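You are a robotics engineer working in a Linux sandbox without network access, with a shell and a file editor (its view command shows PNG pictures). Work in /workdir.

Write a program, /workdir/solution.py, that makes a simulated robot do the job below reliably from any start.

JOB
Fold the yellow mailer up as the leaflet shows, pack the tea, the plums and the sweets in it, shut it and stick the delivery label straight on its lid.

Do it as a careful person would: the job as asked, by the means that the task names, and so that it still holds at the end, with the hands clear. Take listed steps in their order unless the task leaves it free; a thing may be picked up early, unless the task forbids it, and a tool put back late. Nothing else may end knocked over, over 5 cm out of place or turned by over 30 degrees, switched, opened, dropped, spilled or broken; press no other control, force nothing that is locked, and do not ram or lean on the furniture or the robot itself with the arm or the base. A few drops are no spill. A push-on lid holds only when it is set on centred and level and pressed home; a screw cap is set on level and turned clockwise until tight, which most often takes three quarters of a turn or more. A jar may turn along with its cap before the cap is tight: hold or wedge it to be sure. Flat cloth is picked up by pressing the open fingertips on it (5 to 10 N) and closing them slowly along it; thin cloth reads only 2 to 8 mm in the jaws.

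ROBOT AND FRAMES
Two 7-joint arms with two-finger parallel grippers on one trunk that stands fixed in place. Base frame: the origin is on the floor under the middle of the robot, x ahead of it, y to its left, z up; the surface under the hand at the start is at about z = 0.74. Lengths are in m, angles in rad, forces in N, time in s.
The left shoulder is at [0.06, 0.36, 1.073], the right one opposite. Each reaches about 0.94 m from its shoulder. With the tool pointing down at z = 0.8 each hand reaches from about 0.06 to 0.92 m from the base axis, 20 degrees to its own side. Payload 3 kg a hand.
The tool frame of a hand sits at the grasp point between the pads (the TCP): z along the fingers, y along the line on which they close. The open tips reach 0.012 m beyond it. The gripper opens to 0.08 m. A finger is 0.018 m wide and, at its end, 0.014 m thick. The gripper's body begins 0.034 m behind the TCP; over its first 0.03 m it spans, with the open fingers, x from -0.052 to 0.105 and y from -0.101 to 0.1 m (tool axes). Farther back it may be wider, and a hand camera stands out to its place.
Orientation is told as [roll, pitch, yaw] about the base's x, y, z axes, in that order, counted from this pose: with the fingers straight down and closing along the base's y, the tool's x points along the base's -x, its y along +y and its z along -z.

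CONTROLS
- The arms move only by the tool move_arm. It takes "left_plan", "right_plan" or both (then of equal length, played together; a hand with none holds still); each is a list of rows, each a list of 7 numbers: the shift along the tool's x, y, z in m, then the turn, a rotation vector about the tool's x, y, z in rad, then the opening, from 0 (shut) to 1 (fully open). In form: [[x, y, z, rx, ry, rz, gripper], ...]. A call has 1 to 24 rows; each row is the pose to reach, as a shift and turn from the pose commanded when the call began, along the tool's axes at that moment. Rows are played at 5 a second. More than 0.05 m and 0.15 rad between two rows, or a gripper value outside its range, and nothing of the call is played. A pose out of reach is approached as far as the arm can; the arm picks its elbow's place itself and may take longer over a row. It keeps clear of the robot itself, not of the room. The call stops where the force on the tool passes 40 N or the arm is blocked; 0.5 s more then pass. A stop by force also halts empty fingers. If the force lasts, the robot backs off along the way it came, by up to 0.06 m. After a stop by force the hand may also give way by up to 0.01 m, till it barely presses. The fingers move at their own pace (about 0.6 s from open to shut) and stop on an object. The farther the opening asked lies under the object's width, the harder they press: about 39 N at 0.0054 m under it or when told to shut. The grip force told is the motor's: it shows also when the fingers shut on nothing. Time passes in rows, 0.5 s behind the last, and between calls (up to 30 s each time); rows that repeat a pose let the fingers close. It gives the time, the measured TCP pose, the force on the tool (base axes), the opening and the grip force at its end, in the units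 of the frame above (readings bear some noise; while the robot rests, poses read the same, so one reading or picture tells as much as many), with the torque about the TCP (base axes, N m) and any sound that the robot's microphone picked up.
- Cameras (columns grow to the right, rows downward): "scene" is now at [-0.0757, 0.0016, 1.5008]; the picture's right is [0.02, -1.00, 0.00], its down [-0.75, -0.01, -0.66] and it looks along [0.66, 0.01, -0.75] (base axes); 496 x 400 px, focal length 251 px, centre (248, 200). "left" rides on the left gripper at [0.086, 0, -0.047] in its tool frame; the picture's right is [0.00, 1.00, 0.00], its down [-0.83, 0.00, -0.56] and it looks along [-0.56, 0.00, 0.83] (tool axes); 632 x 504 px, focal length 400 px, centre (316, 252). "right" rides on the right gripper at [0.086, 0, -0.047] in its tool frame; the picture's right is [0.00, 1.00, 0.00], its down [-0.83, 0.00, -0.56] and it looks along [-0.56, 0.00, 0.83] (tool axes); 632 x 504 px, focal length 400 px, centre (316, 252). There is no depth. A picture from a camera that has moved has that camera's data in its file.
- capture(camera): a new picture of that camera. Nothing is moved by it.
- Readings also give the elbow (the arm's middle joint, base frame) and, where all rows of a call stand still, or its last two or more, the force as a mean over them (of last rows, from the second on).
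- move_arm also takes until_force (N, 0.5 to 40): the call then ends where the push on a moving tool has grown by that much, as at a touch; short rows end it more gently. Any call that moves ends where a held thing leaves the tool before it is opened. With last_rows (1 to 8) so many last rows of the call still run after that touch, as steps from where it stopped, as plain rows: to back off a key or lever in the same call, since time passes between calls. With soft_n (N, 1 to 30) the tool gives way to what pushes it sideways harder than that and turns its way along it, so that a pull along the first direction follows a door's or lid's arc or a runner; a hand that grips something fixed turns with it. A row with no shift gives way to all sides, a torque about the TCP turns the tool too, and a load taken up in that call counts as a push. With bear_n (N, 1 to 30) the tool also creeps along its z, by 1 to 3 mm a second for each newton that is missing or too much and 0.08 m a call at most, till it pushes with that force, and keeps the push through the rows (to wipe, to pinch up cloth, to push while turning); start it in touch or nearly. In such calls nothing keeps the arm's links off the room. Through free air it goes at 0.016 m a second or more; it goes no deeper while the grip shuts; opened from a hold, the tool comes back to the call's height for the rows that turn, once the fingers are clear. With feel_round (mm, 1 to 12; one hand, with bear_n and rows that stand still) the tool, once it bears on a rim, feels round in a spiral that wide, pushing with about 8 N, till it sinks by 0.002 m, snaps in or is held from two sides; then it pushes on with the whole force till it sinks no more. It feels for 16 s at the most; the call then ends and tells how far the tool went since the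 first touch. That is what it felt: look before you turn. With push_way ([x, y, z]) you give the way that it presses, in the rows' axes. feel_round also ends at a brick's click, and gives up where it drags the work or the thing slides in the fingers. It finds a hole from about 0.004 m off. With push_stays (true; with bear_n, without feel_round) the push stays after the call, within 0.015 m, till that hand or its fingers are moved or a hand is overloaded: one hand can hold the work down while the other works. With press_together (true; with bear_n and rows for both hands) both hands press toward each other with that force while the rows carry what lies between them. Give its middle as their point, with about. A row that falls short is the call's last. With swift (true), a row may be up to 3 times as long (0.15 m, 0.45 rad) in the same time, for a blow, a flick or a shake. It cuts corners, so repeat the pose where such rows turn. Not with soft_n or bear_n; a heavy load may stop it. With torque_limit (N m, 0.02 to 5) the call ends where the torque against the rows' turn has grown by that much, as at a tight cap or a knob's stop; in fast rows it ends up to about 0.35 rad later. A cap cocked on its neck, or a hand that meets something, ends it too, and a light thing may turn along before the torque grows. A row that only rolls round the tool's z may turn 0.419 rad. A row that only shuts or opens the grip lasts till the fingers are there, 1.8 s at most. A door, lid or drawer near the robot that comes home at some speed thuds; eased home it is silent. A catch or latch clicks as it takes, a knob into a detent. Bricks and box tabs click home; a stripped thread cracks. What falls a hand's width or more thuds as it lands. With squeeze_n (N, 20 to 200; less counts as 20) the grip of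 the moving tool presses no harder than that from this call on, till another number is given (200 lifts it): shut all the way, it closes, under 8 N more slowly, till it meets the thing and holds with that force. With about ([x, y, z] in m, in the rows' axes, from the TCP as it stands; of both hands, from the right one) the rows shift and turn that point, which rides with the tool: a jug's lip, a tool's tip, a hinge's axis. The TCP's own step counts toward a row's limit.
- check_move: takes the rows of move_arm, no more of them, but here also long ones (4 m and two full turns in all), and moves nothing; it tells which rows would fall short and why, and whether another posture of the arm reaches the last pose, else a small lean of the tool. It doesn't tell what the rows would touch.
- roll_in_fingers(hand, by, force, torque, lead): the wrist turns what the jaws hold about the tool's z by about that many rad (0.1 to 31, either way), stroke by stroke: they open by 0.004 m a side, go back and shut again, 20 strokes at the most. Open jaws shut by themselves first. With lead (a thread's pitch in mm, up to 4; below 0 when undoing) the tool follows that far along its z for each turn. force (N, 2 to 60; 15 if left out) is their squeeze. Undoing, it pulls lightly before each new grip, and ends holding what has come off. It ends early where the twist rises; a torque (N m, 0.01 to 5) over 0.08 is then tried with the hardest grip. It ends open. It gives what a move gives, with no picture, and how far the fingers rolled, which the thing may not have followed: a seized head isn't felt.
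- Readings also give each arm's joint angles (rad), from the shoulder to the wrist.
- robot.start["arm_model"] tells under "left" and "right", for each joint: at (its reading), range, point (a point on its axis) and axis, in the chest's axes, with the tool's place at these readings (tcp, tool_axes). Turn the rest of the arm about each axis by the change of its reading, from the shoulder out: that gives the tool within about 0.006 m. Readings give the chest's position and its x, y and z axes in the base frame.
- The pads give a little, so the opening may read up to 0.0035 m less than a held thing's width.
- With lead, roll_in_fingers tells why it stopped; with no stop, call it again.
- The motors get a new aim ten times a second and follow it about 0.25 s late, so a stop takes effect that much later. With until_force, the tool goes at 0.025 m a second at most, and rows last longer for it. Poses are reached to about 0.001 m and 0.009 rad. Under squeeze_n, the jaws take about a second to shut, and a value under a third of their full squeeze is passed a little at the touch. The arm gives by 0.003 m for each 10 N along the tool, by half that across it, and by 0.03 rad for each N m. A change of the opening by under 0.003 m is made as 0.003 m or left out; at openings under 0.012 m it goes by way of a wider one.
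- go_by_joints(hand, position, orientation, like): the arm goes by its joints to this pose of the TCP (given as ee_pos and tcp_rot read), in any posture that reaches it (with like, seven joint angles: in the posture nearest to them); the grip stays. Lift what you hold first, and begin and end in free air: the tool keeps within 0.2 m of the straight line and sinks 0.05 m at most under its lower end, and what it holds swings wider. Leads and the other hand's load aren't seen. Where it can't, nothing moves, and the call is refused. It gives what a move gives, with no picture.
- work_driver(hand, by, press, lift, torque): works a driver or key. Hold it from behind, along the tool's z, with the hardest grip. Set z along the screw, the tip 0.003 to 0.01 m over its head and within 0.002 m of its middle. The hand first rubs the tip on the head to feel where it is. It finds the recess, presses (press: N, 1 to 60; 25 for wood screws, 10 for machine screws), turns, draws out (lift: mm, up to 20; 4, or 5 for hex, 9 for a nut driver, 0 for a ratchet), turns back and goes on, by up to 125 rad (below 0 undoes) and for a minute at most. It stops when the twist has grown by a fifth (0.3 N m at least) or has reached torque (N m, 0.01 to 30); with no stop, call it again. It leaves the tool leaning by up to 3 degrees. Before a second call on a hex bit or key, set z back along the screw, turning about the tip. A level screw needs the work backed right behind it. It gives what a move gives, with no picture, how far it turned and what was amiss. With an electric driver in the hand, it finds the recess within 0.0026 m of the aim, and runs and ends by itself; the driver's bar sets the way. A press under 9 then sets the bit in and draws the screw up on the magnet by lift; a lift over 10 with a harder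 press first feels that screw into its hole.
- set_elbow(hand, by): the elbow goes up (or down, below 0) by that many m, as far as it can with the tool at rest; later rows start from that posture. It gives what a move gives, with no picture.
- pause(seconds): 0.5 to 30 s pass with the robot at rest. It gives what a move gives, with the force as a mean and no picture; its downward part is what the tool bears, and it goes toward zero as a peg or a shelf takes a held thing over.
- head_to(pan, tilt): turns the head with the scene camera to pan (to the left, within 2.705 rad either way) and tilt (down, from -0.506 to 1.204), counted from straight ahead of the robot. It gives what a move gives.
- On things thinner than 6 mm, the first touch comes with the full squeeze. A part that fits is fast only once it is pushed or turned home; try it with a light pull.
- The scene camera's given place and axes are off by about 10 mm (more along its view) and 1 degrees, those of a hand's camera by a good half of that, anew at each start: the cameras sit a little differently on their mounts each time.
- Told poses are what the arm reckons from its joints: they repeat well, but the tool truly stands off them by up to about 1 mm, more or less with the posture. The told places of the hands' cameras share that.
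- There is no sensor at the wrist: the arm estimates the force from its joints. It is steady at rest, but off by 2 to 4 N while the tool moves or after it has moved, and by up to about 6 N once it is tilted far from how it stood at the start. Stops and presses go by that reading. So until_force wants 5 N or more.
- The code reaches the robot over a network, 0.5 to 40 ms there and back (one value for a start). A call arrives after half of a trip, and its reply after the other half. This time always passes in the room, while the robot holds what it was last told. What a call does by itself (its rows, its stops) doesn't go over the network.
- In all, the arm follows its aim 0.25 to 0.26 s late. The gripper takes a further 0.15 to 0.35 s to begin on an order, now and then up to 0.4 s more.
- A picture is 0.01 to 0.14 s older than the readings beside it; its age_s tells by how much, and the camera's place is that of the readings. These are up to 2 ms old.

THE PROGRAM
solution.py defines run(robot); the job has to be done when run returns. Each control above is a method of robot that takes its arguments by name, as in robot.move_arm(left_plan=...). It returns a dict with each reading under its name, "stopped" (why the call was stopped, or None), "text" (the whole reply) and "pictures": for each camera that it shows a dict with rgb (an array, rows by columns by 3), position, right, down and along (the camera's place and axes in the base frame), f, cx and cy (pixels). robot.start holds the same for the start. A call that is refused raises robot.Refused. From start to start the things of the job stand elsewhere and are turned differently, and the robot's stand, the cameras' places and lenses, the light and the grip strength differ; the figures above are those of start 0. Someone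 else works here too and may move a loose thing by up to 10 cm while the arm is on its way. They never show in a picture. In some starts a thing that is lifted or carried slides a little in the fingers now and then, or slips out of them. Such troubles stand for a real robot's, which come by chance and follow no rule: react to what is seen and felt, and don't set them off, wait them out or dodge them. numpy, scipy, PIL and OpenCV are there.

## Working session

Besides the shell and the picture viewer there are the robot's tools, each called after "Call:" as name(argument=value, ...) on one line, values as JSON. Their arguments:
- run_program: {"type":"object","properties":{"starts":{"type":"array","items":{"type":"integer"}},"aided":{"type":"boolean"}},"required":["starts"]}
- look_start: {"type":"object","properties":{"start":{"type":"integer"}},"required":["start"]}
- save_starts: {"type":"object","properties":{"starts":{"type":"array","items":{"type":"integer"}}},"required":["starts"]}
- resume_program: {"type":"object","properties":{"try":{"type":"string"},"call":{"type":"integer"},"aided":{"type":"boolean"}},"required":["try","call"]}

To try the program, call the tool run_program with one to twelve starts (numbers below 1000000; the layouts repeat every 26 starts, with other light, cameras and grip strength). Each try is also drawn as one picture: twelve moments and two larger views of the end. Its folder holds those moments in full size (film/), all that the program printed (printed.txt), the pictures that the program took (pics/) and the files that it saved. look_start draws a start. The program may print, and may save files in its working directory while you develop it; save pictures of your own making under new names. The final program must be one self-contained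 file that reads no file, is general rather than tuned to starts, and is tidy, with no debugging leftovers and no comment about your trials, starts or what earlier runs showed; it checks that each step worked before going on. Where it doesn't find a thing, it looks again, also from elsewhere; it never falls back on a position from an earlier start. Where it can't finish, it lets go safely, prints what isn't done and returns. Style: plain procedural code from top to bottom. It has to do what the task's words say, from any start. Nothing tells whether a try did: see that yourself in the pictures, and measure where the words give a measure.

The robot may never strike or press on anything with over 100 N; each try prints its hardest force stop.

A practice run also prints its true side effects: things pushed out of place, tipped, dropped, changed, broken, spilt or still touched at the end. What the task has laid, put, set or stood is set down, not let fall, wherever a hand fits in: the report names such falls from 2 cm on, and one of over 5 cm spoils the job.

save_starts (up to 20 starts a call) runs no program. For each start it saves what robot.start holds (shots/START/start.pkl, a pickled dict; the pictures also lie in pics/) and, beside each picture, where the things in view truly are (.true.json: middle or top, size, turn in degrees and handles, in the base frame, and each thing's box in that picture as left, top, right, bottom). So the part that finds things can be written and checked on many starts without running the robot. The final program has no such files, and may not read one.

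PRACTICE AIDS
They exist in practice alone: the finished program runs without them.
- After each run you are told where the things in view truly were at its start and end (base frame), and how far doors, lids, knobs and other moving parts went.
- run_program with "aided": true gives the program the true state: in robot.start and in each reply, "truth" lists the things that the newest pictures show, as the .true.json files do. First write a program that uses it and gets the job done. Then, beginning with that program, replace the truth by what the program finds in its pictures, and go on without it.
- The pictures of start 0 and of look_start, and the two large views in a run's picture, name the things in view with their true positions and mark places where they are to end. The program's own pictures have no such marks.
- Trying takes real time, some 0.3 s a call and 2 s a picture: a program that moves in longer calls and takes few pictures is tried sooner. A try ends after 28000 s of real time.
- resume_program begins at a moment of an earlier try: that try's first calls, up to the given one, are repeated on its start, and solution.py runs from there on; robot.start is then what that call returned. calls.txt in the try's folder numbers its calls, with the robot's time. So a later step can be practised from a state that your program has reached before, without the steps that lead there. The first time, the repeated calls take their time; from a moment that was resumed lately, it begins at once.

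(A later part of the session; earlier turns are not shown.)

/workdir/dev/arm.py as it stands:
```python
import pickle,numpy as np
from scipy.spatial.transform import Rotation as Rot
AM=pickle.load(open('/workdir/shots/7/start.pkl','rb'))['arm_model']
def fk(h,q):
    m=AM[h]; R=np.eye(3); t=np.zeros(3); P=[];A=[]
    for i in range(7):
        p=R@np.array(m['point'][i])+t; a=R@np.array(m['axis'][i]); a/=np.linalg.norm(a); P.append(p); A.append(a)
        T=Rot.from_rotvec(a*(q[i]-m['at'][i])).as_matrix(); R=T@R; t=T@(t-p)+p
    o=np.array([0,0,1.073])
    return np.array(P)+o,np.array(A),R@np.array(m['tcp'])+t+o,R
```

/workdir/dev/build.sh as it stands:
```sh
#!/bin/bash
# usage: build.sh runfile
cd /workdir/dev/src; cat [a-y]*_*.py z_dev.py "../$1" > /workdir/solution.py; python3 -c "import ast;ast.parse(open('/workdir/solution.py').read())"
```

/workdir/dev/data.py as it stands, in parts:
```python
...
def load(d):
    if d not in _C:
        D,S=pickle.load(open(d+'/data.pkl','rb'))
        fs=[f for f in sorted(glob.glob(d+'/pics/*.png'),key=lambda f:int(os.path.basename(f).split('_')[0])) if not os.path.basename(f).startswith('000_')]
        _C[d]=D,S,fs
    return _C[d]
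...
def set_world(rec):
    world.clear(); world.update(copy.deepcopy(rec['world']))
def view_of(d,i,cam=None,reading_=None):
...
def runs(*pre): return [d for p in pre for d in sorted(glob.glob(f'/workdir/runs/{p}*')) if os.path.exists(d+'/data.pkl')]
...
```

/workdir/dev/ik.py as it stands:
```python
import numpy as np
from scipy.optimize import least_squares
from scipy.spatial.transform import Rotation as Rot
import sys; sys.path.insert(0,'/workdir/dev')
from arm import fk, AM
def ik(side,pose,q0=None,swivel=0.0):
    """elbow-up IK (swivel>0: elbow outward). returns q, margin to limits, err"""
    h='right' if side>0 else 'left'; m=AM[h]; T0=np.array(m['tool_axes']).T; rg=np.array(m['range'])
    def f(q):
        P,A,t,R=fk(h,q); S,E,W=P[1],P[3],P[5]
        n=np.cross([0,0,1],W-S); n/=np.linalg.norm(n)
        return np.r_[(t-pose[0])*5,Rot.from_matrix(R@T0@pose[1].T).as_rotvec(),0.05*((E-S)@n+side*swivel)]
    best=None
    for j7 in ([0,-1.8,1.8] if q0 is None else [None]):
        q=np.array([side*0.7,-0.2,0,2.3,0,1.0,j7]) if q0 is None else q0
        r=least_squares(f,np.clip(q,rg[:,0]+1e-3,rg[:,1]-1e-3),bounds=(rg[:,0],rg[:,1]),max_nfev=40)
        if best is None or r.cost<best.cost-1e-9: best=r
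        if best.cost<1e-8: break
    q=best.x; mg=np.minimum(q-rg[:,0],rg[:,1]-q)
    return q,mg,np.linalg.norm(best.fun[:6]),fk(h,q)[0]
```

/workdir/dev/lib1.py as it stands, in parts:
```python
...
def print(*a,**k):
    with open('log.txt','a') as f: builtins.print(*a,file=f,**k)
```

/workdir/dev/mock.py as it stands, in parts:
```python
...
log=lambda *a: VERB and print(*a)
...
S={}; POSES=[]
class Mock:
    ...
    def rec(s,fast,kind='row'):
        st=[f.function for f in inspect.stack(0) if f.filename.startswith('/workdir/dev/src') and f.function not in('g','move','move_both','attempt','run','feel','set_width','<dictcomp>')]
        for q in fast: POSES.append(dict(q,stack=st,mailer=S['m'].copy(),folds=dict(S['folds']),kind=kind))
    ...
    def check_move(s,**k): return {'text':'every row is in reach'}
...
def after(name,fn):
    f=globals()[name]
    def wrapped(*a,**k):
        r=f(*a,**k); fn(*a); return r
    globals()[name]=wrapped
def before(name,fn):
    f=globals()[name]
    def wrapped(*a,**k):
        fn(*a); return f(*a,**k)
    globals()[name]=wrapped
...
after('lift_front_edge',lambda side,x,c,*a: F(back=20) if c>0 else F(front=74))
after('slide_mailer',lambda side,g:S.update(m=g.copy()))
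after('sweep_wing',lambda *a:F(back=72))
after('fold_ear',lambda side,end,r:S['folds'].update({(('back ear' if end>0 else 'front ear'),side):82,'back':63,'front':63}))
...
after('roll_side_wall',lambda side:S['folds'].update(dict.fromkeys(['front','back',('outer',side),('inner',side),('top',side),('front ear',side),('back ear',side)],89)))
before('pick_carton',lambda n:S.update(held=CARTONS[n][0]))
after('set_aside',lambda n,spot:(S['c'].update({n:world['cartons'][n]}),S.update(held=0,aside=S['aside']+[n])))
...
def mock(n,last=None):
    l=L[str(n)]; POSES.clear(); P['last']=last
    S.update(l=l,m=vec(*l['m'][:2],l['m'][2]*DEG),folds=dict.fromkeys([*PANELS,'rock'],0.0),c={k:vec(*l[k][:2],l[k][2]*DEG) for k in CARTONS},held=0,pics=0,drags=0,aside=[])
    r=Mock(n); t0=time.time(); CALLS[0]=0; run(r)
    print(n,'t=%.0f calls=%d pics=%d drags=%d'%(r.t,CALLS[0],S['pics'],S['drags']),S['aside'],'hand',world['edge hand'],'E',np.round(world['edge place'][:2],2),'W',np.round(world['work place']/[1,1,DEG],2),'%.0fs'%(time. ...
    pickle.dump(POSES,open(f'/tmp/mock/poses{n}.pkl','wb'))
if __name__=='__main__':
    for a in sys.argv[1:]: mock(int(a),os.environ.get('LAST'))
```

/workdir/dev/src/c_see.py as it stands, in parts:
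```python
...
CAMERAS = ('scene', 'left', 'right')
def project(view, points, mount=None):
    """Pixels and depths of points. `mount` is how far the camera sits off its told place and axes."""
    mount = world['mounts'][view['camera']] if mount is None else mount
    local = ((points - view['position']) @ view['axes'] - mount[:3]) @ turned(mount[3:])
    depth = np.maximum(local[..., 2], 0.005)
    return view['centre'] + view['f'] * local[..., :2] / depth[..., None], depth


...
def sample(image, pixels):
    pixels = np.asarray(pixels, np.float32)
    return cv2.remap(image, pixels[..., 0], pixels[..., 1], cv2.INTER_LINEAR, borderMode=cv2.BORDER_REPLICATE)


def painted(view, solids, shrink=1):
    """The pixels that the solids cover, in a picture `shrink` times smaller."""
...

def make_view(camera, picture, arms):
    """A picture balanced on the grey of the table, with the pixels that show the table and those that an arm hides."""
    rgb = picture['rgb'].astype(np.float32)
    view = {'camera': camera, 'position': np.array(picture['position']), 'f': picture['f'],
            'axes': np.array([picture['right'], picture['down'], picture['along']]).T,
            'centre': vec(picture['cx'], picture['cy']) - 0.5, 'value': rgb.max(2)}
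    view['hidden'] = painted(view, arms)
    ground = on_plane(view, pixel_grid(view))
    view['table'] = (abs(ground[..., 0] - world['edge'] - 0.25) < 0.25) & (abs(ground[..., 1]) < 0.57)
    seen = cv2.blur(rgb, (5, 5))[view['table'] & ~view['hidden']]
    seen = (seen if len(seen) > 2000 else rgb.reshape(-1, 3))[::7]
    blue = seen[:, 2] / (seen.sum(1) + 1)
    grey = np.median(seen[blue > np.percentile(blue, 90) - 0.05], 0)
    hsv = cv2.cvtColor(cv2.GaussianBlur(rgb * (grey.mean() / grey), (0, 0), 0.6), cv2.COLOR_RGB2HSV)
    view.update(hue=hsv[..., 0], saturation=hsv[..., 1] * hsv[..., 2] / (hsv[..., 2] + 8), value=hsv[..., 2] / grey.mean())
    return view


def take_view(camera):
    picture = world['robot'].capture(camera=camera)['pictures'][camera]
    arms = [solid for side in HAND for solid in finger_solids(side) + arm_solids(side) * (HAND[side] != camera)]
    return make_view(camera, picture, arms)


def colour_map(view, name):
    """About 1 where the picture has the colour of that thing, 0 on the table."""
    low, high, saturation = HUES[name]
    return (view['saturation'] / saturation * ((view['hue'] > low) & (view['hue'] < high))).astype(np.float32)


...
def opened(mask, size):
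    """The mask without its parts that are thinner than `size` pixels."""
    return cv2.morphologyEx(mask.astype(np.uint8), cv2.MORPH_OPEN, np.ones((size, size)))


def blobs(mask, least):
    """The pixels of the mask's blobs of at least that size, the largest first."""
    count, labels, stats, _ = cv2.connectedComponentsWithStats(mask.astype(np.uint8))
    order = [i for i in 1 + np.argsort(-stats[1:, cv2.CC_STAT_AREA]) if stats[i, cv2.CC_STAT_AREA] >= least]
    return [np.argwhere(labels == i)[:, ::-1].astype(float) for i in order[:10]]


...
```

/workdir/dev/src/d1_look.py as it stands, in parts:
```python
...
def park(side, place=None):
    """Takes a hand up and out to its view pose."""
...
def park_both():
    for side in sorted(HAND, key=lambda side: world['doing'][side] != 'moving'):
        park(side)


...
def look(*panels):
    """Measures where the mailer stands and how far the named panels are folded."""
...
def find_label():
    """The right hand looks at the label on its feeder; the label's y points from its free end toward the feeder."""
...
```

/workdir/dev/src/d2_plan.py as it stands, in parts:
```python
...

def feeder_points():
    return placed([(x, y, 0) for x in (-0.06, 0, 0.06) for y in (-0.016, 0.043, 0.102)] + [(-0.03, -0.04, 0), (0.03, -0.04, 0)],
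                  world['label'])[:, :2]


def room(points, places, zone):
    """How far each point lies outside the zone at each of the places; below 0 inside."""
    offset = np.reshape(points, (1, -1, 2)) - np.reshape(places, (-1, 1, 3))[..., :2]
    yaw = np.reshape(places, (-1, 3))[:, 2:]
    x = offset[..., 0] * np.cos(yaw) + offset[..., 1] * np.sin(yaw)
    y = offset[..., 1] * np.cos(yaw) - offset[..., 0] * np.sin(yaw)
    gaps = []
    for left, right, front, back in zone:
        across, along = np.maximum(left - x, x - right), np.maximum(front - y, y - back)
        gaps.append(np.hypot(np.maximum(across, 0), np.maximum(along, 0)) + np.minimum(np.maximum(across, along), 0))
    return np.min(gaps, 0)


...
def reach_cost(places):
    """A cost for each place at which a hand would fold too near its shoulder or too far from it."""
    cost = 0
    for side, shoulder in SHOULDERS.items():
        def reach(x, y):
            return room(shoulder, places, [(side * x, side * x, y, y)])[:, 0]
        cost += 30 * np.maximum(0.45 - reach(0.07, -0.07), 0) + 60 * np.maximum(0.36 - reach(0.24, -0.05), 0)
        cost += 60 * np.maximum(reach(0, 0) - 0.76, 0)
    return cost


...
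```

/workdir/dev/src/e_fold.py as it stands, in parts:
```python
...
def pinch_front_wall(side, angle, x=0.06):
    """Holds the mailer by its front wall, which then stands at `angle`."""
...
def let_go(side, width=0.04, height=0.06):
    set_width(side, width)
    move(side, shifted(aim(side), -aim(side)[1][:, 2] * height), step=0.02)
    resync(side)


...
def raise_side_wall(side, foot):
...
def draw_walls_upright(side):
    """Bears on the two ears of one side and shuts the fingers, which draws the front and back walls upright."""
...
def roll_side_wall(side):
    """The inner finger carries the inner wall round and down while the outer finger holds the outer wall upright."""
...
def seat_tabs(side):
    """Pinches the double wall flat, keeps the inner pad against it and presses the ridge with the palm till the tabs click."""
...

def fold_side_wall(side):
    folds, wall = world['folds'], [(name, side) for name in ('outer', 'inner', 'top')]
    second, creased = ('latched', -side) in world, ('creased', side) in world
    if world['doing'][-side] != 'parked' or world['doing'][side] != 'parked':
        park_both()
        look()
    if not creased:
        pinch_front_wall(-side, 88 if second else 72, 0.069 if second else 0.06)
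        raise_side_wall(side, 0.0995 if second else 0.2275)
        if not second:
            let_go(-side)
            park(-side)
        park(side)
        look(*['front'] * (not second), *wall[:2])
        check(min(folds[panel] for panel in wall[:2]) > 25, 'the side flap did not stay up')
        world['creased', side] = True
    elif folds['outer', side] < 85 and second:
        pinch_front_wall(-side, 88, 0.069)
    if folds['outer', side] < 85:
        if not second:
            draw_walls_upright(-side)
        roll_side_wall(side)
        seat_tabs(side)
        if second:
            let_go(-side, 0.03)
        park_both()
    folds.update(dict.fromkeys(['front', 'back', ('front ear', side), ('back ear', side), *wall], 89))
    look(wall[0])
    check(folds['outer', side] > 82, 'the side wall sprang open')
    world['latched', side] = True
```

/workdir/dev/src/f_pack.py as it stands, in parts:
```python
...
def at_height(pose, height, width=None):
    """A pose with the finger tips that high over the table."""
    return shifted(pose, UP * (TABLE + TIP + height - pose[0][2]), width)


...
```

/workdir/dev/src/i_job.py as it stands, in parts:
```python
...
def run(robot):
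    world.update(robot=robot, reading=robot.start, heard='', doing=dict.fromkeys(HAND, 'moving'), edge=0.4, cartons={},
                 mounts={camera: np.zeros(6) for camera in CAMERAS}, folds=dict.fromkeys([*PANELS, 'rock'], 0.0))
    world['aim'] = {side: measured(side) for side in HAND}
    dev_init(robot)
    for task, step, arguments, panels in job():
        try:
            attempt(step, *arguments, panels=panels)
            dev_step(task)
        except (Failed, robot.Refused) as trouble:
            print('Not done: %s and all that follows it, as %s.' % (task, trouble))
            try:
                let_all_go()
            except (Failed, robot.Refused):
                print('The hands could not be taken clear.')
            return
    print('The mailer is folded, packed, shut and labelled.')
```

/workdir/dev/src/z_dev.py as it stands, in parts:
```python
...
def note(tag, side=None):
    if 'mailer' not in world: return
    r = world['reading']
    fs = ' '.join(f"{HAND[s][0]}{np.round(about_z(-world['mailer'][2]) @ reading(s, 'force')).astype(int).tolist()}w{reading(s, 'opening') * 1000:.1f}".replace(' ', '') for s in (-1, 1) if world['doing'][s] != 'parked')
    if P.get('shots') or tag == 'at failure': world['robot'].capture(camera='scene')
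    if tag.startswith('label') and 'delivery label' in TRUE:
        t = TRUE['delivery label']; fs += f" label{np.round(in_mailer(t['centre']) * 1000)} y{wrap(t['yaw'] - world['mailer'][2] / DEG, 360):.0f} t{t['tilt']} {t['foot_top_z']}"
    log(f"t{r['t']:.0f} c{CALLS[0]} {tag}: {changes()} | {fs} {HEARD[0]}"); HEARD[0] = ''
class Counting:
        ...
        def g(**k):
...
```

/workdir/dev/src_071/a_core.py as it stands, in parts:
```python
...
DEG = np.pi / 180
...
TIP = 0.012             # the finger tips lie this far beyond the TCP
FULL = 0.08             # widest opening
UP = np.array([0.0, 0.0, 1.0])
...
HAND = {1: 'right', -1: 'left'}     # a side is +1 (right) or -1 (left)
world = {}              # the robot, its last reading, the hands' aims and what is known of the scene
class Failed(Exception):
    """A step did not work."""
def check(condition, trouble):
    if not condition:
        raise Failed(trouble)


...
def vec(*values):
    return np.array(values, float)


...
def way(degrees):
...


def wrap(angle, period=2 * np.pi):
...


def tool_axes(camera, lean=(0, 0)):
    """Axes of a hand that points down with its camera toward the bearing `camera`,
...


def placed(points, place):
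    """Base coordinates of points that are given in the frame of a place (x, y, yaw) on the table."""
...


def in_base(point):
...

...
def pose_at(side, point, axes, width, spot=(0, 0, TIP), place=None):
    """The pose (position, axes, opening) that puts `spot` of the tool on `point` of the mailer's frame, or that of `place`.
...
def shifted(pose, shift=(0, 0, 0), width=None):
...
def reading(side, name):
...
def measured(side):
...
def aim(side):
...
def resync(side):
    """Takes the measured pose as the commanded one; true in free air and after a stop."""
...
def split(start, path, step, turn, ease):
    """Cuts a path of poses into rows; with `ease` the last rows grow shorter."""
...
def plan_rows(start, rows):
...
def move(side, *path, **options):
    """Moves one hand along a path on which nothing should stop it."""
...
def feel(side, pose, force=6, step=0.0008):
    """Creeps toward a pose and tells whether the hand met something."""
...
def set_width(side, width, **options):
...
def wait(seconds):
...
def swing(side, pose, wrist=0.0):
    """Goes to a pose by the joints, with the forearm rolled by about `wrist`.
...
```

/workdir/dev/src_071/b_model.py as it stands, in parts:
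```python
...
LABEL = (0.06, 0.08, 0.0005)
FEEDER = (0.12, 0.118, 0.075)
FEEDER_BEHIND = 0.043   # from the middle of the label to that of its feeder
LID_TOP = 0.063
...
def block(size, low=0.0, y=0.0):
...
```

```bash
cd /workdir && python3 - <<'E'
p='/workdir/dev/src/e_fold.py'; s=open(p).read()
a=s.index('def fold_side_wall(')
s=s[:a]+'''def fold_side_wall(side):
    """For the first side wall the other hand holds the front and back walls upright; for the second the front wall will do."""
    folds, stage, wall = world['folds'], world['side walls'], [(name, side) for name in ('outer', 'inner', 'top')]
    second = stage[-side] == 'latched'
    if world['doing'][-side] != 'parked' or world['doing'][side] != 'parked':
        park_both()
        look()
    if stage[side] == 'flat' or (stage[side] == 'creased' and second):
        pinch_front_wall(-side, 88 if second else 72, 0.069 if second else 0.06)
    if stage[side] == 'flat':
        raise_side_wall(side, 0.0995 if second else 0.2275)
        if not second:
            let_go(-side)
            park(-side)
            folds['front'] = 72
        park(side)
        look(*wall[:2])
        check(min(folds[panel] for panel in wall[:2]) > 25, 'the side flap did not stay up')
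        stage[side] = 'creased'
    if stage[side] == 'creased':
        if not second:
            draw_walls_upright(-side)
        roll_side_wall(side)
        seat_tabs(side)
        stage[side] = 'latched'
        if second:
            let_go(-side, 0.03)
        park_both()
    folds.update(dict.fromkeys(['front', 'back', ('front ear', side), ('back ear', side), *wall], 89))
    look(wall[0])
    if folds['outer', side] < 80:
        stage[side], folds['top', side] = 'creased', 45
        raise Failed('the side wall sprang open')


'''
open(p,'w').write(s)
p='/workdir/dev/src/d2_plan.py'; s=open(p).read()
a=s.index('def feeder_points'); b=s.index('def room(points')
s=s[:a]+'''def feeder_points():
    """Points round the feeder and the label that sticks out of it."""
    body = [(x, FEEDER_BEHIND + y, 0) for x in (-0.06, 0, 0.06) for y in (-0.06, 0, 0.06)]
    return placed(np.vstack([body, block(LABEL)[:2]]), world['label'])[:, :2]


'''+s[b:]
open(p,'w').write(s)
p='/workdir/dev/src/i_job.py'; s=open(p).read()
s=s.replace("edge=0.4, cartons={},\n","edge=0.4, cartons={},\n").replace("    world['aim'] = {side: measured(side) for side in HAND}\n","    world['aim'] = {side: measured(side) for side in HAND}\n    world['side walls'] = dict.fromkeys(HAND, 'flat')\n")
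open(p,'w').write(s)
E
cat > dev/src/h_label.py <<'E'
# ---------------------------------------------------------------- the label
# The right hand handles the label. Its y runs from the end that is pinched to the far end.

LABEL_SPOT = (0.02, 0, 0)       # where the leaflet shows it on the lid
LABEL_CREEP = 0.005             # it moves this far toward its far end while it is pinned


def label_pose(place, y, height, width=0.0, lean=35):
    """The hand leaning toward the near end of a label at `place`, with its tips `y` from the label's middle."""
    return pose_at(1, (0, y, height), tool_axes(0, (0, -lean)), width, place=place)


def prepare_for(path):
    """Goes high over a path, in a posture from which the wrist can follow it."""
    for wrist in (0, -2.3, 2.3):
        try:
            swing(1, at_height(path[0], 0.28), wrist)
        except Failed:
            continue
        text = world['robot'].check_move(right_plan=plan_rows(aim(1), path))['text']
        log('posture', wrist, np.round(reading(1, 'joint angles'), 2), text[:90])
        if 'fall short' not in text:
            return
    raise Failed('the label is out of reach')


def picking_path(place, lean):
    """The front pad carries the free end of the label upward while the fingers draw together."""
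    def under(angle, gap=0.0):
        width = np.interp(angle, [0, 40], [0.07, 0.03])
        edge = vec(0, -0.0133, FEEDER[2]) + 0.0267 * vec(0, *way(180 - angle))
        tip = edge + 0.0145 * vec(0, *way(lean - 90)) - gap * vec(0, *way(lean))
        return pose_at(1, tip, tool_axes(0, (0, -lean)), width, (0, width / 2, TIP), place)

    start = under(0, 0.007)
    y, z = vec(-0.0133, FEEDER[2]) + 0.0122 * way(90 + lean)
    return [shifted(start, -0.04 * start[1][:, 2]), start, under(0, 0.001), *map(under, range(4, 41, 4)), label_pose(place, y, z, 0.03, lean)]


def is_on_feeder():
    view = take_view('right')
    patch = painted(view, [placed(block((0.04, 0.04, 0), FEEDER[2], 0.015), world['label'])]) & ~view['hidden']
    log('   feeder', np.round(np.percentile(view['value'][patch], [25, 50, 75]), 2))
    return np.percentile(view['value'][patch], 75) > 0.8


def take_label():
    """Lifts the free end of the label, pinches it and peels the label off its feeder."""
    find_label()
    place, lean = world['label'], 17
    path = picking_path(place, lean)
    prepare_for(path)
    move(1, path[0])
    resync(1)
    move(1, *path[1:], step=0.004)
    note('label lifted', 1)
    set_width(1, 0, squeeze_n=20)
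    note('label pinched', 1)
    move(1, *[label_pose(place, y, FEEDER[2] + z, lean=lean) for y, z in [(-0.013, 0.032), (-0.005, 0.05), (0.006, 0.068)]], step=0.005, ease=False)
    move(1, label_pose(place, -0.02, 0.22, lean=lean), step=0.03)
    note('label peeled', 1)
    check(not is_on_feeder(), 'the label stayed on its feeder')
    world['label taken'] = True


def laying_path(place):
    """The far end of the label meets the lid, and the rest is rolled down till only the pinched end stands up."""
    hanging = [label_pose(place, y, LID_TOP + z) for y, z in [(0.005, 0.075), (0.004, 0.054), (-0.007, 0.044), (-0.0145, 0.032), (-0.018, 0.021)]]
    return hanging + [label_pose(place, y, LID_TOP + z, lean=lean) for y, z, lean in [(-0.017, 0.013, 25), (-0.015, 0.0095, 10), (-0.0135, 0.0085, -6)]]


def peel_finger_off(place):
    """The rear finger pins the label to the lid while the front one, which sticks to the glue, draws away."""
    def opening(width, height, lean):
        return pose_at(1, (0, -0.0133, LID_TOP + height), tool_axes(0, (0, lean)), width, (0, width / 2, TIP), place)

    move(1, *[opening(width, 0.0095, 7) for width in (0.012, 0.018, 0.024, 0.03, 0.03)], ease=False)
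    note('label opened', 1)
    check(feel(1, opening(0.03, 0.003, 24), force=8, step=0.0004), 'the label was not felt')
    position, axes, width = aim(1)
    note('label pinned', 1)
    move(1, *[(position + axes[:, 1] * (wider - width) / 2, axes, wider) for wider in [*np.arange(width, FULL, 0.004), FULL, FULL]], ease=False)
    note('label peeled', 1)
    move(1, shifted(aim(1), UP * 0.03), step=0.008)
    note('label off', 1)


def lay_label():
    place = vec(*in_base(vec(*LABEL_SPOT) - (0, LABEL_CREEP, 0))[:2], world['mailer'][2])
    path = laying_path(place)
    set_width(1, 0, squeeze_n=20)
    prepare_for(path)
    move(1, path[0], step=0.03)
    resync(1)
    note('label over', 1)
    move(1, *path[1:5], step=0.003, ease=False)
    note('label touching', 1)
    move(1, *path[5:], step=0.003, turn=0.08, ease=False)
    note('label down', 1)
    peel_finger_off(place)


def label_on_lid():
    """The middle of the label in the mailer's frame and its slant in degrees, or None if it is not on the lid."""
    look()
    xs, ys = np.meshgrid(np.arange(-0.083, 0.083, 0.0005), np.arange(-0.051, 0.054, 0.0005))
    points = in_base(np.dstack([xs, ys, np.full_like(xs, LID_TOP)]))
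    views = [take_view(camera) for camera in HAND.values()]
    paper = np.mean([sample(colour_map(view, 'mailer'), project(view, points)[0]) for view in views], 0) < 0.5
    for pixels in blobs(opened(paper, 21), 6000)[:1]:
        middle, size, angle = cv2.minAreaRect((vec(xs.min(), ys.min()) + pixels * 0.0005).astype(np.float32))
        log('   label seen', np.round(np.array(middle) * 1000, 1), np.round(np.array(size) * 1000, 1), round(angle, 1))
        return vec(*middle, 0), wrap(angle + 90 * (size[0] > size[1]), 180)
    return None


def smooth_label(middle):
    def over(y, height):
        return pose_at(1, middle + (0, y, LID_TOP + height), tool_axes(-90), 0.022)

    move(1, over(0.026, 0.04))
    for y in (0.026, 0, -0.026):
        move(1, over(y, 0.02), over(y, 0.008), step=0.012)
        check(feel(1, over(y, -0.012), force=9, step=0.001), 'the lid was not felt')
        note('label pressed', 1)
        wait(1)
        move(1, over(y, 0.02), step=0.012)


def stick_label():
    if not world['label taken']:
        take_label()
    if not (world['again'] and aim(1)[2] and label_on_lid()):
        lay_label()
        park(1)
    found = label_on_lid()
    check(found, 'the label is not on the lid')
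    smooth_label(found[0])
    park(1)
    found = label_on_lid()
    note('label end')
    check(found and abs(found[1]) < 5, 'the label does not lie straight on the lid')


E
sed -i "s/    world\['side walls'\] = dict.fromkeys(HAND, 'flat')/    world.update({'side walls': dict.fromkeys(HAND, 'flat'), 'label taken': False})/" dev/src/i_job.py
sed -i "s/^before('pick_carton'/after('take_label',lambda:None)\nis_on_feeder=lambda:False\nlabel_on_lid=lambda:(vec(0.02,0,0),0)\nbefore('pick_carton'/; s/^after('sweep_wing',lambda \*a:F(back=72))/after('sweep_wing',lambda *a:F(back=72))\nis_packed=lambda n:True/" dev/mock.py
python3 - <<'E'
p='/workdir/dev/mock.py'; s=open(p).read()
s=s.replace("after('slide_mailer',lambda side,g:S.update(m=g.copy()))","before('look',lambda *p:S.update(m=world['mailer'].copy()) if inspect.stack(0)[2].function in('slide_mailer',) or inspect.stack(0)[3].function=='slide_mailer' else None)")
s=s.replace("'W',np.round(world['work place']/[1,1,DEG],2)","'G',np.round(world['wing place']/[1,1,DEG],2),'W',np.round(world['work place']/[1,1,DEG],2)")
open(p,'w').write(s)
E
(LAST='choosing where to work' python3 dev/mock.py $(seq 0 12) > /tmp/ma.txt 2>&1 & LAST='choosing where to work' python3 dev/mock.py $(seq 13 25) > /tmp/mb.txt 2>&1; wait); cat /tmp/ma.txt /tmp/mb.txt | sed 's/t=.*\] hand/hand/' | tr -s ' '
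```

```text
0 hand -1 E [ 0.39 -0.03] G [ 0.5 0.06 -90. ] W [ 0.54 0.1 -84. ] 2s
1 hand -1 E [ 0.44 -0.03] G [ 0.51 -0.04 -96. ] W [ 0.51 -0.04 -96. ] 2s
2 hand -1 E [ 0.44 -0.06] G [ 0.48 -0.06 -90. ] W [ 0.53 0.08 -96. ] 2s
3 hand 1 E [0.34 0.06] G [ 0.46 0.16 -108. ] W [ 0.56 0.16 -102. ] 2s
4 hand 1 E [0.39 0.12] G [ 0.45 0.2 -90. ] W [ 0.54 0.22 -114. ] 1s
5 hand -1 E [ 0.49 -0.03] G [ 0.5 0.02 -90. ] W [ 0.5 0.02 -90. ] 2s
6 hand -1 E [ 0.39 -0. ] G [ 0.46 0.08 -90. ] W [ 0.51 0.1 -114. ] 2s
7 hand -1 E [ 0.39 -0.06] G [ 0.46 -0.06 -90. ] W [ 0.56 0.02 -90. ] 2s
8 hand -1 E [ 0.39 -0.06] G [ 0.44 0.02 -84. ] W [ 0.54 0.1 -96. ] 1s
9 hand -1 E [ 0.39 -0.06] G [ 0.42 -0.02 -78. ] W [ 0.54 0.1 -84. ] 1s
10 hand 1 E [0.39 0.06] G [ 0.5 0.08 -96. ] W [ 0.56 0.16 -96. ] 2s
11 hand 1 E [0.39 0.12] G [ 0.48 0.16 -90. ] W [ 0.56 0.22 -114. ] 2s
12 hand -1 E [ 0.44 -0.03] G [ 0.47 -0.02 -90. ] W [ 0.51 0.06 -96. ] 2s
13 hand 1 E [0.39 0.09] G [ 0.46 0.14 -102. ] W [ 0.56 0.1 -72. ] 2s
14 hand 1 E [0.44 0.06] G [ 0.48 0.08 -84. ] W [ 0.56 0.12 -102. ] 2s
15 hand 1 E [0.44 0.03] G [ 0.5 0.02 -90. ] W [ 0.5 0.02 -90. ] 2s
16 hand 1 E [0.39 0.12] G [ 0.42 0.18 -108. ] W [ 0.53 0.24 -84. ] 2s
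17 hand 1 E [0.34 0.21] G [ 0.46 0.26 -90. ] W [ 0.54 0.22 -72. ] 2s
18 hand -1 E [ 0.34 -0.09] G [ 0.45 -0.02 -90. ] W [ 0.56 0.14 -90. ] 2s
19 hand -1 E [ 0.39 -0.03] G [ 0.48 0.04 -102. ] W [ 0.56 0.12 -102. ] 1s
20 hand -1 E [ 0.49 -0.12] G [ 0.52 0.02 -90. ] W [ 0.52 0.02 -90. ] 2s
21 hand 1 E [0.39 0.06] G [ 0.48 0.04 -90. ] W [ 0.57 0.06 -78. ] 2s
22 hand 1 E [0.34 0.03] G [ 0.45 0.18 -90. ] W [ 0.56 0.2 -108. ] 1s
23 hand 1 E [0.44 0.12] G [ 0.47 0.22 -78. ] W [ 0.53 0.14 -114. ] 2s
24 hand -1 E [ 0.49 -0.09] G [ 0.52 -0.06 -90. ] W [ 0.52 -0.06 -90. ] 2s
25 hand 1 E [0.34 0. ] G [ 0.44 0.04 -90. ] W [ 0.54 0.06 -72. ] 2s
```

```bash
cd /workdir && (python3 dev/mock.py 11 17 7 > /tmp/ma.txt 2>&1 & python3 dev/mock.py 23 20 15 > /tmp/mb.txt 2>&1; wait); cat /tmp/ma.txt /tmp/mb.txt | tr -s ' ' | cut -c1-200
cat > /tmp/u4.py <<'E'
import sys,json; sys.path.insert(0,'/workdir/dev')
from ik import ik
exec(open('/workdir/dev/data.py').read())
L=json.load(open('/workdir/dev/layouts.json'))
def worst(path):
    q=None; out=[]
    for p in path:
        q,mg,err,_=ik(1,p,q); out.append((mg.min()-err*10,int(mg.argmin())+1))
    m=min(out); return '%.2f/J%d'%m
print('pick',' '.join(k+':'+worst(picking_path(vec(*l['label'][:2],l['label'][2]*DEG),17)[1::6]) for k,l in L.items()))
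for W in [(0.54,0.1,-84),(0.5,0.02,-90),(0.51,-0.04,-96),(0.56,0.22,-114),(0.53,0.24,-84),(0.54,0.22,-72),(0.56,0.02,-90),(0.54,0.06,-72),(0.53,0.14,-114),(0.56,0.1,-72)]:
    pl=vec(W[0],W[1],W[2]*DEG); world['mailer']=pl; place=vec(*in_base(LABEL_SPOT)[:2],pl[2])
    print(W,worst([at_height(laying_path(place)[0],0.28)]),worst(laying_path(place)+[pose_at(1,(0,-0.0133,0.068),tool_axes(0,(0,24)),0.03,(0,0.015,TIP),place)]))
E
python3 /tmp/u4.py
```

```text
Once more, as the plums could not be made out.
Once more, as the plums could not be made out.
Once more, as the plums could not be made out.
Once more, as the plums could not be made out.
Once more, as the plums could not be made out.
Once more, as the plums could not be made out.
Once more, as the plums could not be made out.
Once more, as the plums could not be made out.
Once more, as the plums could not be made out.
Once more, as the plums could not be made out.
Once more, as the plums could not be made out.
Once more, as the plums could not be made out.
Once more, as the plums could not be made out.
Once more, as the plums could not be made out.
Once more, as the plums could not be made out.
Not done: creasing the back wall and all that follows it, as the plums could not be made out.
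11 t=741 calls=658 pics=334 drags=0 ['tea'] hand 1 E [0.39 0.12] G [ 0.48 0.16 -90. ] W [ 0.56 0.22 -114. ] 18s
Once more, as the plums could not be made out.
Once more, as the plums could not be made out.
Once more, as the plums could not be made out.
Once more, as the plums could not be made out.
Once more, as the plums could not be made out.
Once more, as the plums could not be made out.
Once more, as the plums could not be made out.
Once more, as the plums could not be made out.
Once more, as the plums could not be made out.
Once more, as the plums could not be made out.
Once more, as the plums could not be made out.
Once more, as the plums could not be made out.
Once more, as the plums could not be made out.
Once more, as the plums could not be made out.
Once more, as the plums could not be made out.
Not done: creasing the back wall and all that follows it, as the plums could not be made out.
17 t=873 calls=662 pics=336 drags=0 ['tea'] hand 1 E [0.34 0.21] G [ 0.46 0.26 -90. ] W [ 0.54 0.22 -72. ] 18s
Once more, as the plums could not be made out.
Once more, as the plums could not be made out.
Once more, as the plums could not be made out.
Once more, as the plums could not be made out.
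Once more, as the plums could not be made out.
Once more, as the plums could not be made out.
Once more, as the plums could not be made out.
Once more, as the plums could not be made out.
Once more, as the plums could not be made out.
Once more, as the plums could not be made out.
Once more, as the plums could not be made out.
Once more, as the plums could not be made out.
Once more, as the plums could not be made out.
Once more, as the plums could not be made out.
Once more, as the plums could not be made out.
Not done: creasing the back wall and all that follows it, as the plums could not be made out.
7 t=741 calls=654 pics=332 drags=0 ['tea'] hand -1 E [ 0.39 -0.06] G [ 0.46 -0.06 -90. ] W [ 0.56 0.02 -90. ] 17s
Once more, as the plums could not be made out.
Once more, as the plums could not be made out.
Once more, as the plums could not be made out.
Once more, as the plums could not be made out.
Once more, as the plums could not be made out.
Once more, as the plums could not be made out.
Once more, as the plums could not be made out.
Once more, as the plums could not be made out.
Once more, as the plums could not be made out.
Once more, as the plums could not be made out.
Once more, as the plums could not be made out.
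Once more, as the plums could not be made out.
Once more, as the plums could not be made out.
Once more, as the plums could not be made out.
Once more, as the plums could not be made out.
Not done: creasing the back wall and all that follows it, as the plums could not be made out.
23 t=988 calls=706 pics=334 drags=0 ['tea'] hand 1 E [0.44 0.12] G [ 0.47 0.22 -78. ] W [ 0.53 0.14 -114. ] 17s
Once more, as the plums could not be made out.
Once more, as the plums could not be made out.
Once more, as the plums could not be made out.
Once more, as the plums could not be made out.
Once more, as the plums could not be made out.
Once more, as the plums could not be made out.
Once more, as the plums could not be made out.
Once more, as the plums could not be made out.
Once more, as the plums could not be made out.
Once more, as the plums could not be made out.
Once more, as the plums could not be made out.
Once more, as the plums could not be made out.
Once more, as the plums could not be made out.
Once more, as the plums could not be made out.
Once more, as the plums could not be made out.
Not done: creasing the back wall and all that follows it, as the plums could not be made out.
20 t=749 calls=656 pics=333 drags=0 ['tea'] hand -1 E [ 0.49 -0.12] G [ 0.52 0.02 -90. ] W [ 0.52 0.02 -90. ] 18s
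Once more, as the plums could not be made out.
Once more, as the plums could not be made out.
Once more, as the plums could not be made out.
Once more, as the plums could not be made out.
Once more, as the plums could not be made out.
Once more, as the plums could not be made out.
Once more, as the plums could not be made out.
Once more, as the plums could not be made out.
Once more, as the plums could not be made out.
Once more, as the plums could not be made out.
Once more, as the plums could not be made out.
Once more, as the plums could not be made out.
Once more, as the plums could not be made out.
Once more, as the plums could not be made out.
Once more, as the plums could not be made out.
Not done: creasing the back wall and all that follows it, as the plums could not be made out.
15 t=710 calls=644 pics=332 drags=0 [] hand 1 E [0.44 0.03] G [ 0.5 0.02 -90. ] W [ 0.5 0.02 -90. ] 18s
pick 0:0.18/J4 1:0.76/J6 2:0.72/J6 3:0.21/J4 4:0.40/J4 5:0.84/J6 6:0.69/J6 7:0.52/J7 8:0.40/J4 9:0.52/J4 10:0.34/J4 11:0.34/J4 12:0.74/J4 13:0.15/J4 14:0.61/J4 15:0.23/J7 16:0.55/J4 17:0.43/J4 18:0.53/J4 19:0.42/J4 20:0.46/J4 21:0.21/J4 22:0.40/J4 23:0.82/J6 24:0.86/J6 25:0.19/J7
(0.54, 0.1, -84) 0.97/J4 0.85/J2
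(0.5, 0.02, -90) 0.70/J4 0.75/J4
(0.51, -0.04, -96) 0.61/J4 0.66/J4
(0.56, 0.22, -114) 1.11/J2 0.63/J2
(0.53, 0.24, -84) 1.25/J2 -0.06/J2
(0.54, 0.22, -72) 1.11/J6 -0.31/J2
(0.56, 0.02, -90) 0.84/J4 0.85/J6
(0.54, 0.06, -72) 0.83/J4 0.72/J6
(0.53, 0.14, -114) 1.26/J4 0.92/J2
(0.56, 0.1, -72) 0.93/J6 0.75/J2
```

```bash
cd /workdir && sed -i "s/cost += 60 \* np.maximum(reach(0, 0) - 0.76, 0)/cost += 150 * np.maximum(reach(0.02, 0.09) - 0.78, 0)/" dev/src/d2_plan.py && cat > /tmp/u5.py <<'E'
import sys; sys.argv=['x']
exec(open('/workdir/dev/mock.py').read().replace("if __name__=='__main__':","if 0:"))
TRIES=1
_f=find_carton
def find_carton(n,v,low=0):
    r=_f(n,v,low); print(n,r,S['c'][n],aim(-1)[0]); return r
mock(15,'packing the plums')
E
python3 /tmp/u5.py 2>&1 | tail -12 | cut -c1-150
```

```text
plums [0.502  0.1445 0.8814] [0.503 0.144 0.925] [0.42 0.19 1.16]
plums [0.5031 0.1438 0.9214] [0.503 0.144 0.925] [0.4974 0.1483 0.837 ]
plums None [0.503 0.144 0.925] [0.4984 0.1474 0.792 ]
plums [0.5023 0.1444 0.8801] [0.503 0.144 0.925] [0.42 0.19 1.16]
plums [0.5032 0.1438 0.9231] [0.503 0.144 0.925] [0.4976 0.1482 0.837 ]
plums None [0.503 0.144 0.925] [0.4984 0.1474 0.792 ]
plums [0.5021 0.1444 0.8818] [0.503 0.144 0.925] [0.42 0.19 1.16]
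plums [0.5031 0.1438 0.9226] [0.503 0.144 0.925] [0.4975 0.1483 0.837 ]
plums None [0.503 0.144 0.925] [0.4984 0.1474 0.792 ]
plums [0.502  0.1445 0.8815] [0.503 0.144 0.925] [0.42 0.19 1.16]
Not done: creasing the back wall and all that follows it, as the plums could not be made out.
15 t=65 calls=56 pics=29 drags=0 [] hand 1 E [0.44 0.03] G [  0.5    0.02 -90.  ] W [  0.5    0.02 -90.  ] 2s
```

```bash
cd /workdir && cat > /tmp/u6.py <<'E'
exec(open('/workdir/dev/data.py').read())
import inspect
src=inspect.getsource(make_view) if 0 else open('/workdir/dev/src/c_see.py').read()
a=src.index('def make_view'); b=src.index('def take_view')
exec(src[a:b].replace("    return view","    view['grey']=grey\n    return view"))
for d in runs('069','071'):
    D,S,fs=load(d); G={c:[] for c in CAMERAS}
    for i,sh in enumerate(S):
        if i>12 and i%3: continue
        r=([r for r in D if r['call']<=sh['call']] or D[:1])[-1]; set_world(r)
        try: G[sh['camera']].append(view_of(d,i)['grey'])
        except AssertionError: break
    o=d[-11:]
    for c,g in G.items():
        g=np.array(g); m=g.mean(1); ch=g/m[:,None]
        o+=f" | {c[0]} m0 {m[0]:.0f} {np.percentile(m,[5,50,95]).round()} b0 {ch[0,2]:.2f} {np.percentile(ch[:,2],[5,50,95]).round(2)}"
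    print(o)
E
python3 /tmp/u6.py
```

```text
/069_start0 | s m0 115 [107. 110. 115.] b0 1.00 [1. 1. 1.] | l m0 108 [ 82.  90. 101.] b0 1.00 [1. 1. 1.] | r m0 127 [106. 113. 124.] b0 1.03 [1.03 1.03 1.03]
069_start12 | s m0 122 [115. 119. 125.] b0 1.03 [1.03 1.04 1.05] | l m0 134 [104. 127. 136.] b0 0.99 [0.99 1.   1.  ] | r m0 137 [119. 129. 140.] b0 1.00 [1.   1.01 1.01]
069_start17 | s m0 121 [111. 118. 121.] b0 0.96 [0.96 0.97 0.97] | l m0 116 [ 93. 102. 115.] b0 0.93 [0.93 0.93 0.94] | r m0 118 [110. 119. 129.] b0 0.97 [0.97 0.97 0.97]
069_start25 | s m0 100 [88. 90. 99.] b0 1.04 [1.04 1.04 1.04] | l m0 92 [82. 91. 97.] b0 1.00 [1.   1.01 1.01] | r m0 101 [ 76.  90. 100.] b0 1.07 [1.07 1.08 1.08]
/069_start5 | s m0 108 [100. 108. 110.] b0 0.99 [0.98 0.99 0.99] | l m0 129 [110. 116. 127.] b0 1.07 [1.08 1.08 1.08] | r m0 117 [114. 122. 125.] b0 0.99 [0.98 0.99 0.99]
/069_start7 | s m0 103 [ 92.  97. 103.] b0 0.97 [0.97 0.97 0.97] | l m0 89 [77. 84. 88.] b0 1.01 [1.01 1.01 1.01] | r m0 108 [ 86.  93. 107.] b0 0.97 [0.97 0.97 0.97]
/071_start2 | s m0 110 [110. 110. 111.] b0 1.05 [1.05 1.05 1.05] | l m0 104 [ 91.  98. 105.] b0 1.08 [1.08 1.08 1.08] | r m0 107 [ 65. 103. 115.] b0 1.06 [1.04 1.06 1.06]
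071_start22 | s m0 139 [137. 138. 139.] b0 1.06 [1.06 1.06 1.06] | l m0 128 [118. 126. 129.] b0 1.05 [1.05 1.06 1.06] | r m0 140 [ 73. 111. 133.] b0 1.01 [0.41 1.01 1.02]
071_start23 | s m0 111 [111. 112. 112.] b0 1.02 [1.02 1.02 1.02] | l m0 124 [ 95. 100. 119.] b0 1.03 [1.03 1.03 1.03] | r m0 122 [ 77. 109. 134.] b0 1.01 [1.   1.01 1.01]
```

```bash
cd /workdir && python3 - <<'E'
p='/workdir/dev/src/c_see.py'; s=open(p).read()
a=s.index("    seen = cv2.blur(rgb, (5, 5))"); b=s.index("def take_view")
s=s[:a]+'''    usable = view['table'] & ~view['hidden']
    if camera not in world['greys']:
        seen = cv2.blur(rgb, (5, 5))[usable][::7]
        blue = seen[:, 2] / (seen.sum(1) + 1)
        world['greys'][camera] = np.median(seen[blue > np.percentile(blue, 90) - 0.05], 0)
    grey = world['greys'][camera]
    hue, saturation, value = cv2.split(cv2.cvtColor(cv2.GaussianBlur(rgb * (grey.mean() / grey), (0, 0), 0.6), cv2.COLOR_RGB2HSV))
    plain = value[usable & (saturation < 0.15)]
    view.update(hue=hue, saturation=saturation * value / (value + 8), value=value / (np.median(plain) if len(plain) > 5000 else grey.mean()))
    return view


'''+s[b:]
s=s.replace('"""A picture balanced on the grey of the table, with the pixels that show the table and those that an arm hides."""','"""A picture with the pixels that show the table and those that an arm hides.\n    Its colours are balanced on the grey of the table in that camera\'s first picture."""')
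open(p,'w').write(s)
p='/workdir/dev/src/i_job.py'; s=open(p).read()
s=s.replace("edge=0.4, cartons={},","edge=0.4, cartons={}, greys={},")
open(p,'w').write(s)
p='/workdir/dev/data.py'; s=open(p).read()
s=s.replace("    world.clear(); world.update(copy.deepcopy(rec['world']))","    world.clear(); world.update(copy.deepcopy(rec['world'])); world.setdefault('greys',{})")
open(p,'w').write(s)
E
(python3 dev/mock.py 11 17 7 > /tmp/ma.txt 2>&1 & python3 dev/mock.py 23 16 15 > /tmp/mb.txt 2>&1; wait); cat /tmp/ma.txt /tmp/mb.txt | tr -s ' ' | cut -c1-200 | uniq | tail -20
```

```text
Once more, as the carton slipped out of the fingers.
The mailer is folded, packed, shut and labelled.
11 t=914 calls=508 pics=99 drags=3 ['tea', 'plums', 'sweets'] hand 1 E [0.39 0.12] G [ 0.48 0.16 -90. ] W [ 0.56 0.22 -114. ] 10s
Once more, as the carton slipped out of the fingers.
The mailer is folded, packed, shut and labelled.
17 t=890 calls=494 pics=95 drags=1 ['tea', 'plums', 'sweets'] hand 1 E [0.34 0.21] G [ 0.46 0.24 -90. ] W [ 0.59 0.1 -66. ] 10s
Once more, as the carton slipped out of the fingers.
The mailer is folded, packed, shut and labelled.
7 t=874 calls=491 pics=94 drags=1 ['tea', 'plums', 'sweets'] hand -1 E [ 0.39 -0.06] G [ 0.46 -0.06 -90. ] W [ 0.56 0.02 -90. ] 10s
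Once more, as the carton slipped out of the fingers.
The mailer is folded, packed, shut and labelled.
23 t=861 calls=478 pics=92 drags=1 ['tea', 'plums'] hand 1 E [0.44 0.12] G [ 0.47 0.22 -78. ] W [ 0.53 0.14 -114. ] 9s
Once more, as the carton slipped out of the fingers.
The mailer is folded, packed, shut and labelled.
16 t=877 calls=493 pics=95 drags=1 ['tea', 'plums', 'sweets'] hand 1 E [0.39 0.12] G [ 0.42 0.18 -108. ] W [ 0.48 0.2 -96. ] 10s
Once more, as the carton slipped out of the fingers.
The mailer is folded, packed, shut and labelled.
15 t=850 calls=469 pics=91 drags=2 ['plums', 'sweets'] hand 1 E [0.44 0.03] G [ 0.5 0.02 -90. ] W [ 0.5 0.02 -90. ] 10s
```

```bash
cd /workdir && cat > dev/r7.py <<'E'
E
dev/build.sh r7.py
cat > dev/brief.sh <<'E'
#!/bin/bash
# brief summary of the last (or given) run
cd /workdir; n=${1:-$(ls runs | cut -d_ -f1 | sort -n | tail -1)}
for d in runs/${n}_*; do echo "== $d $(grep -m1 '^plan' $d/log.txt | tr -s ' ' | cut -c5-)"; grep -E "FAILED|TEXT|REFUSED|STOP|Error|label seen|tray .*sweets" $d/log.txt | grep -v "left the tool" | cut -c1-${W:-150} | head -${N:-8}; grep DONE $d/log.txt | tail -1; done
E
chmod +x dev/brief.sh
```

```text
(no output)
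```

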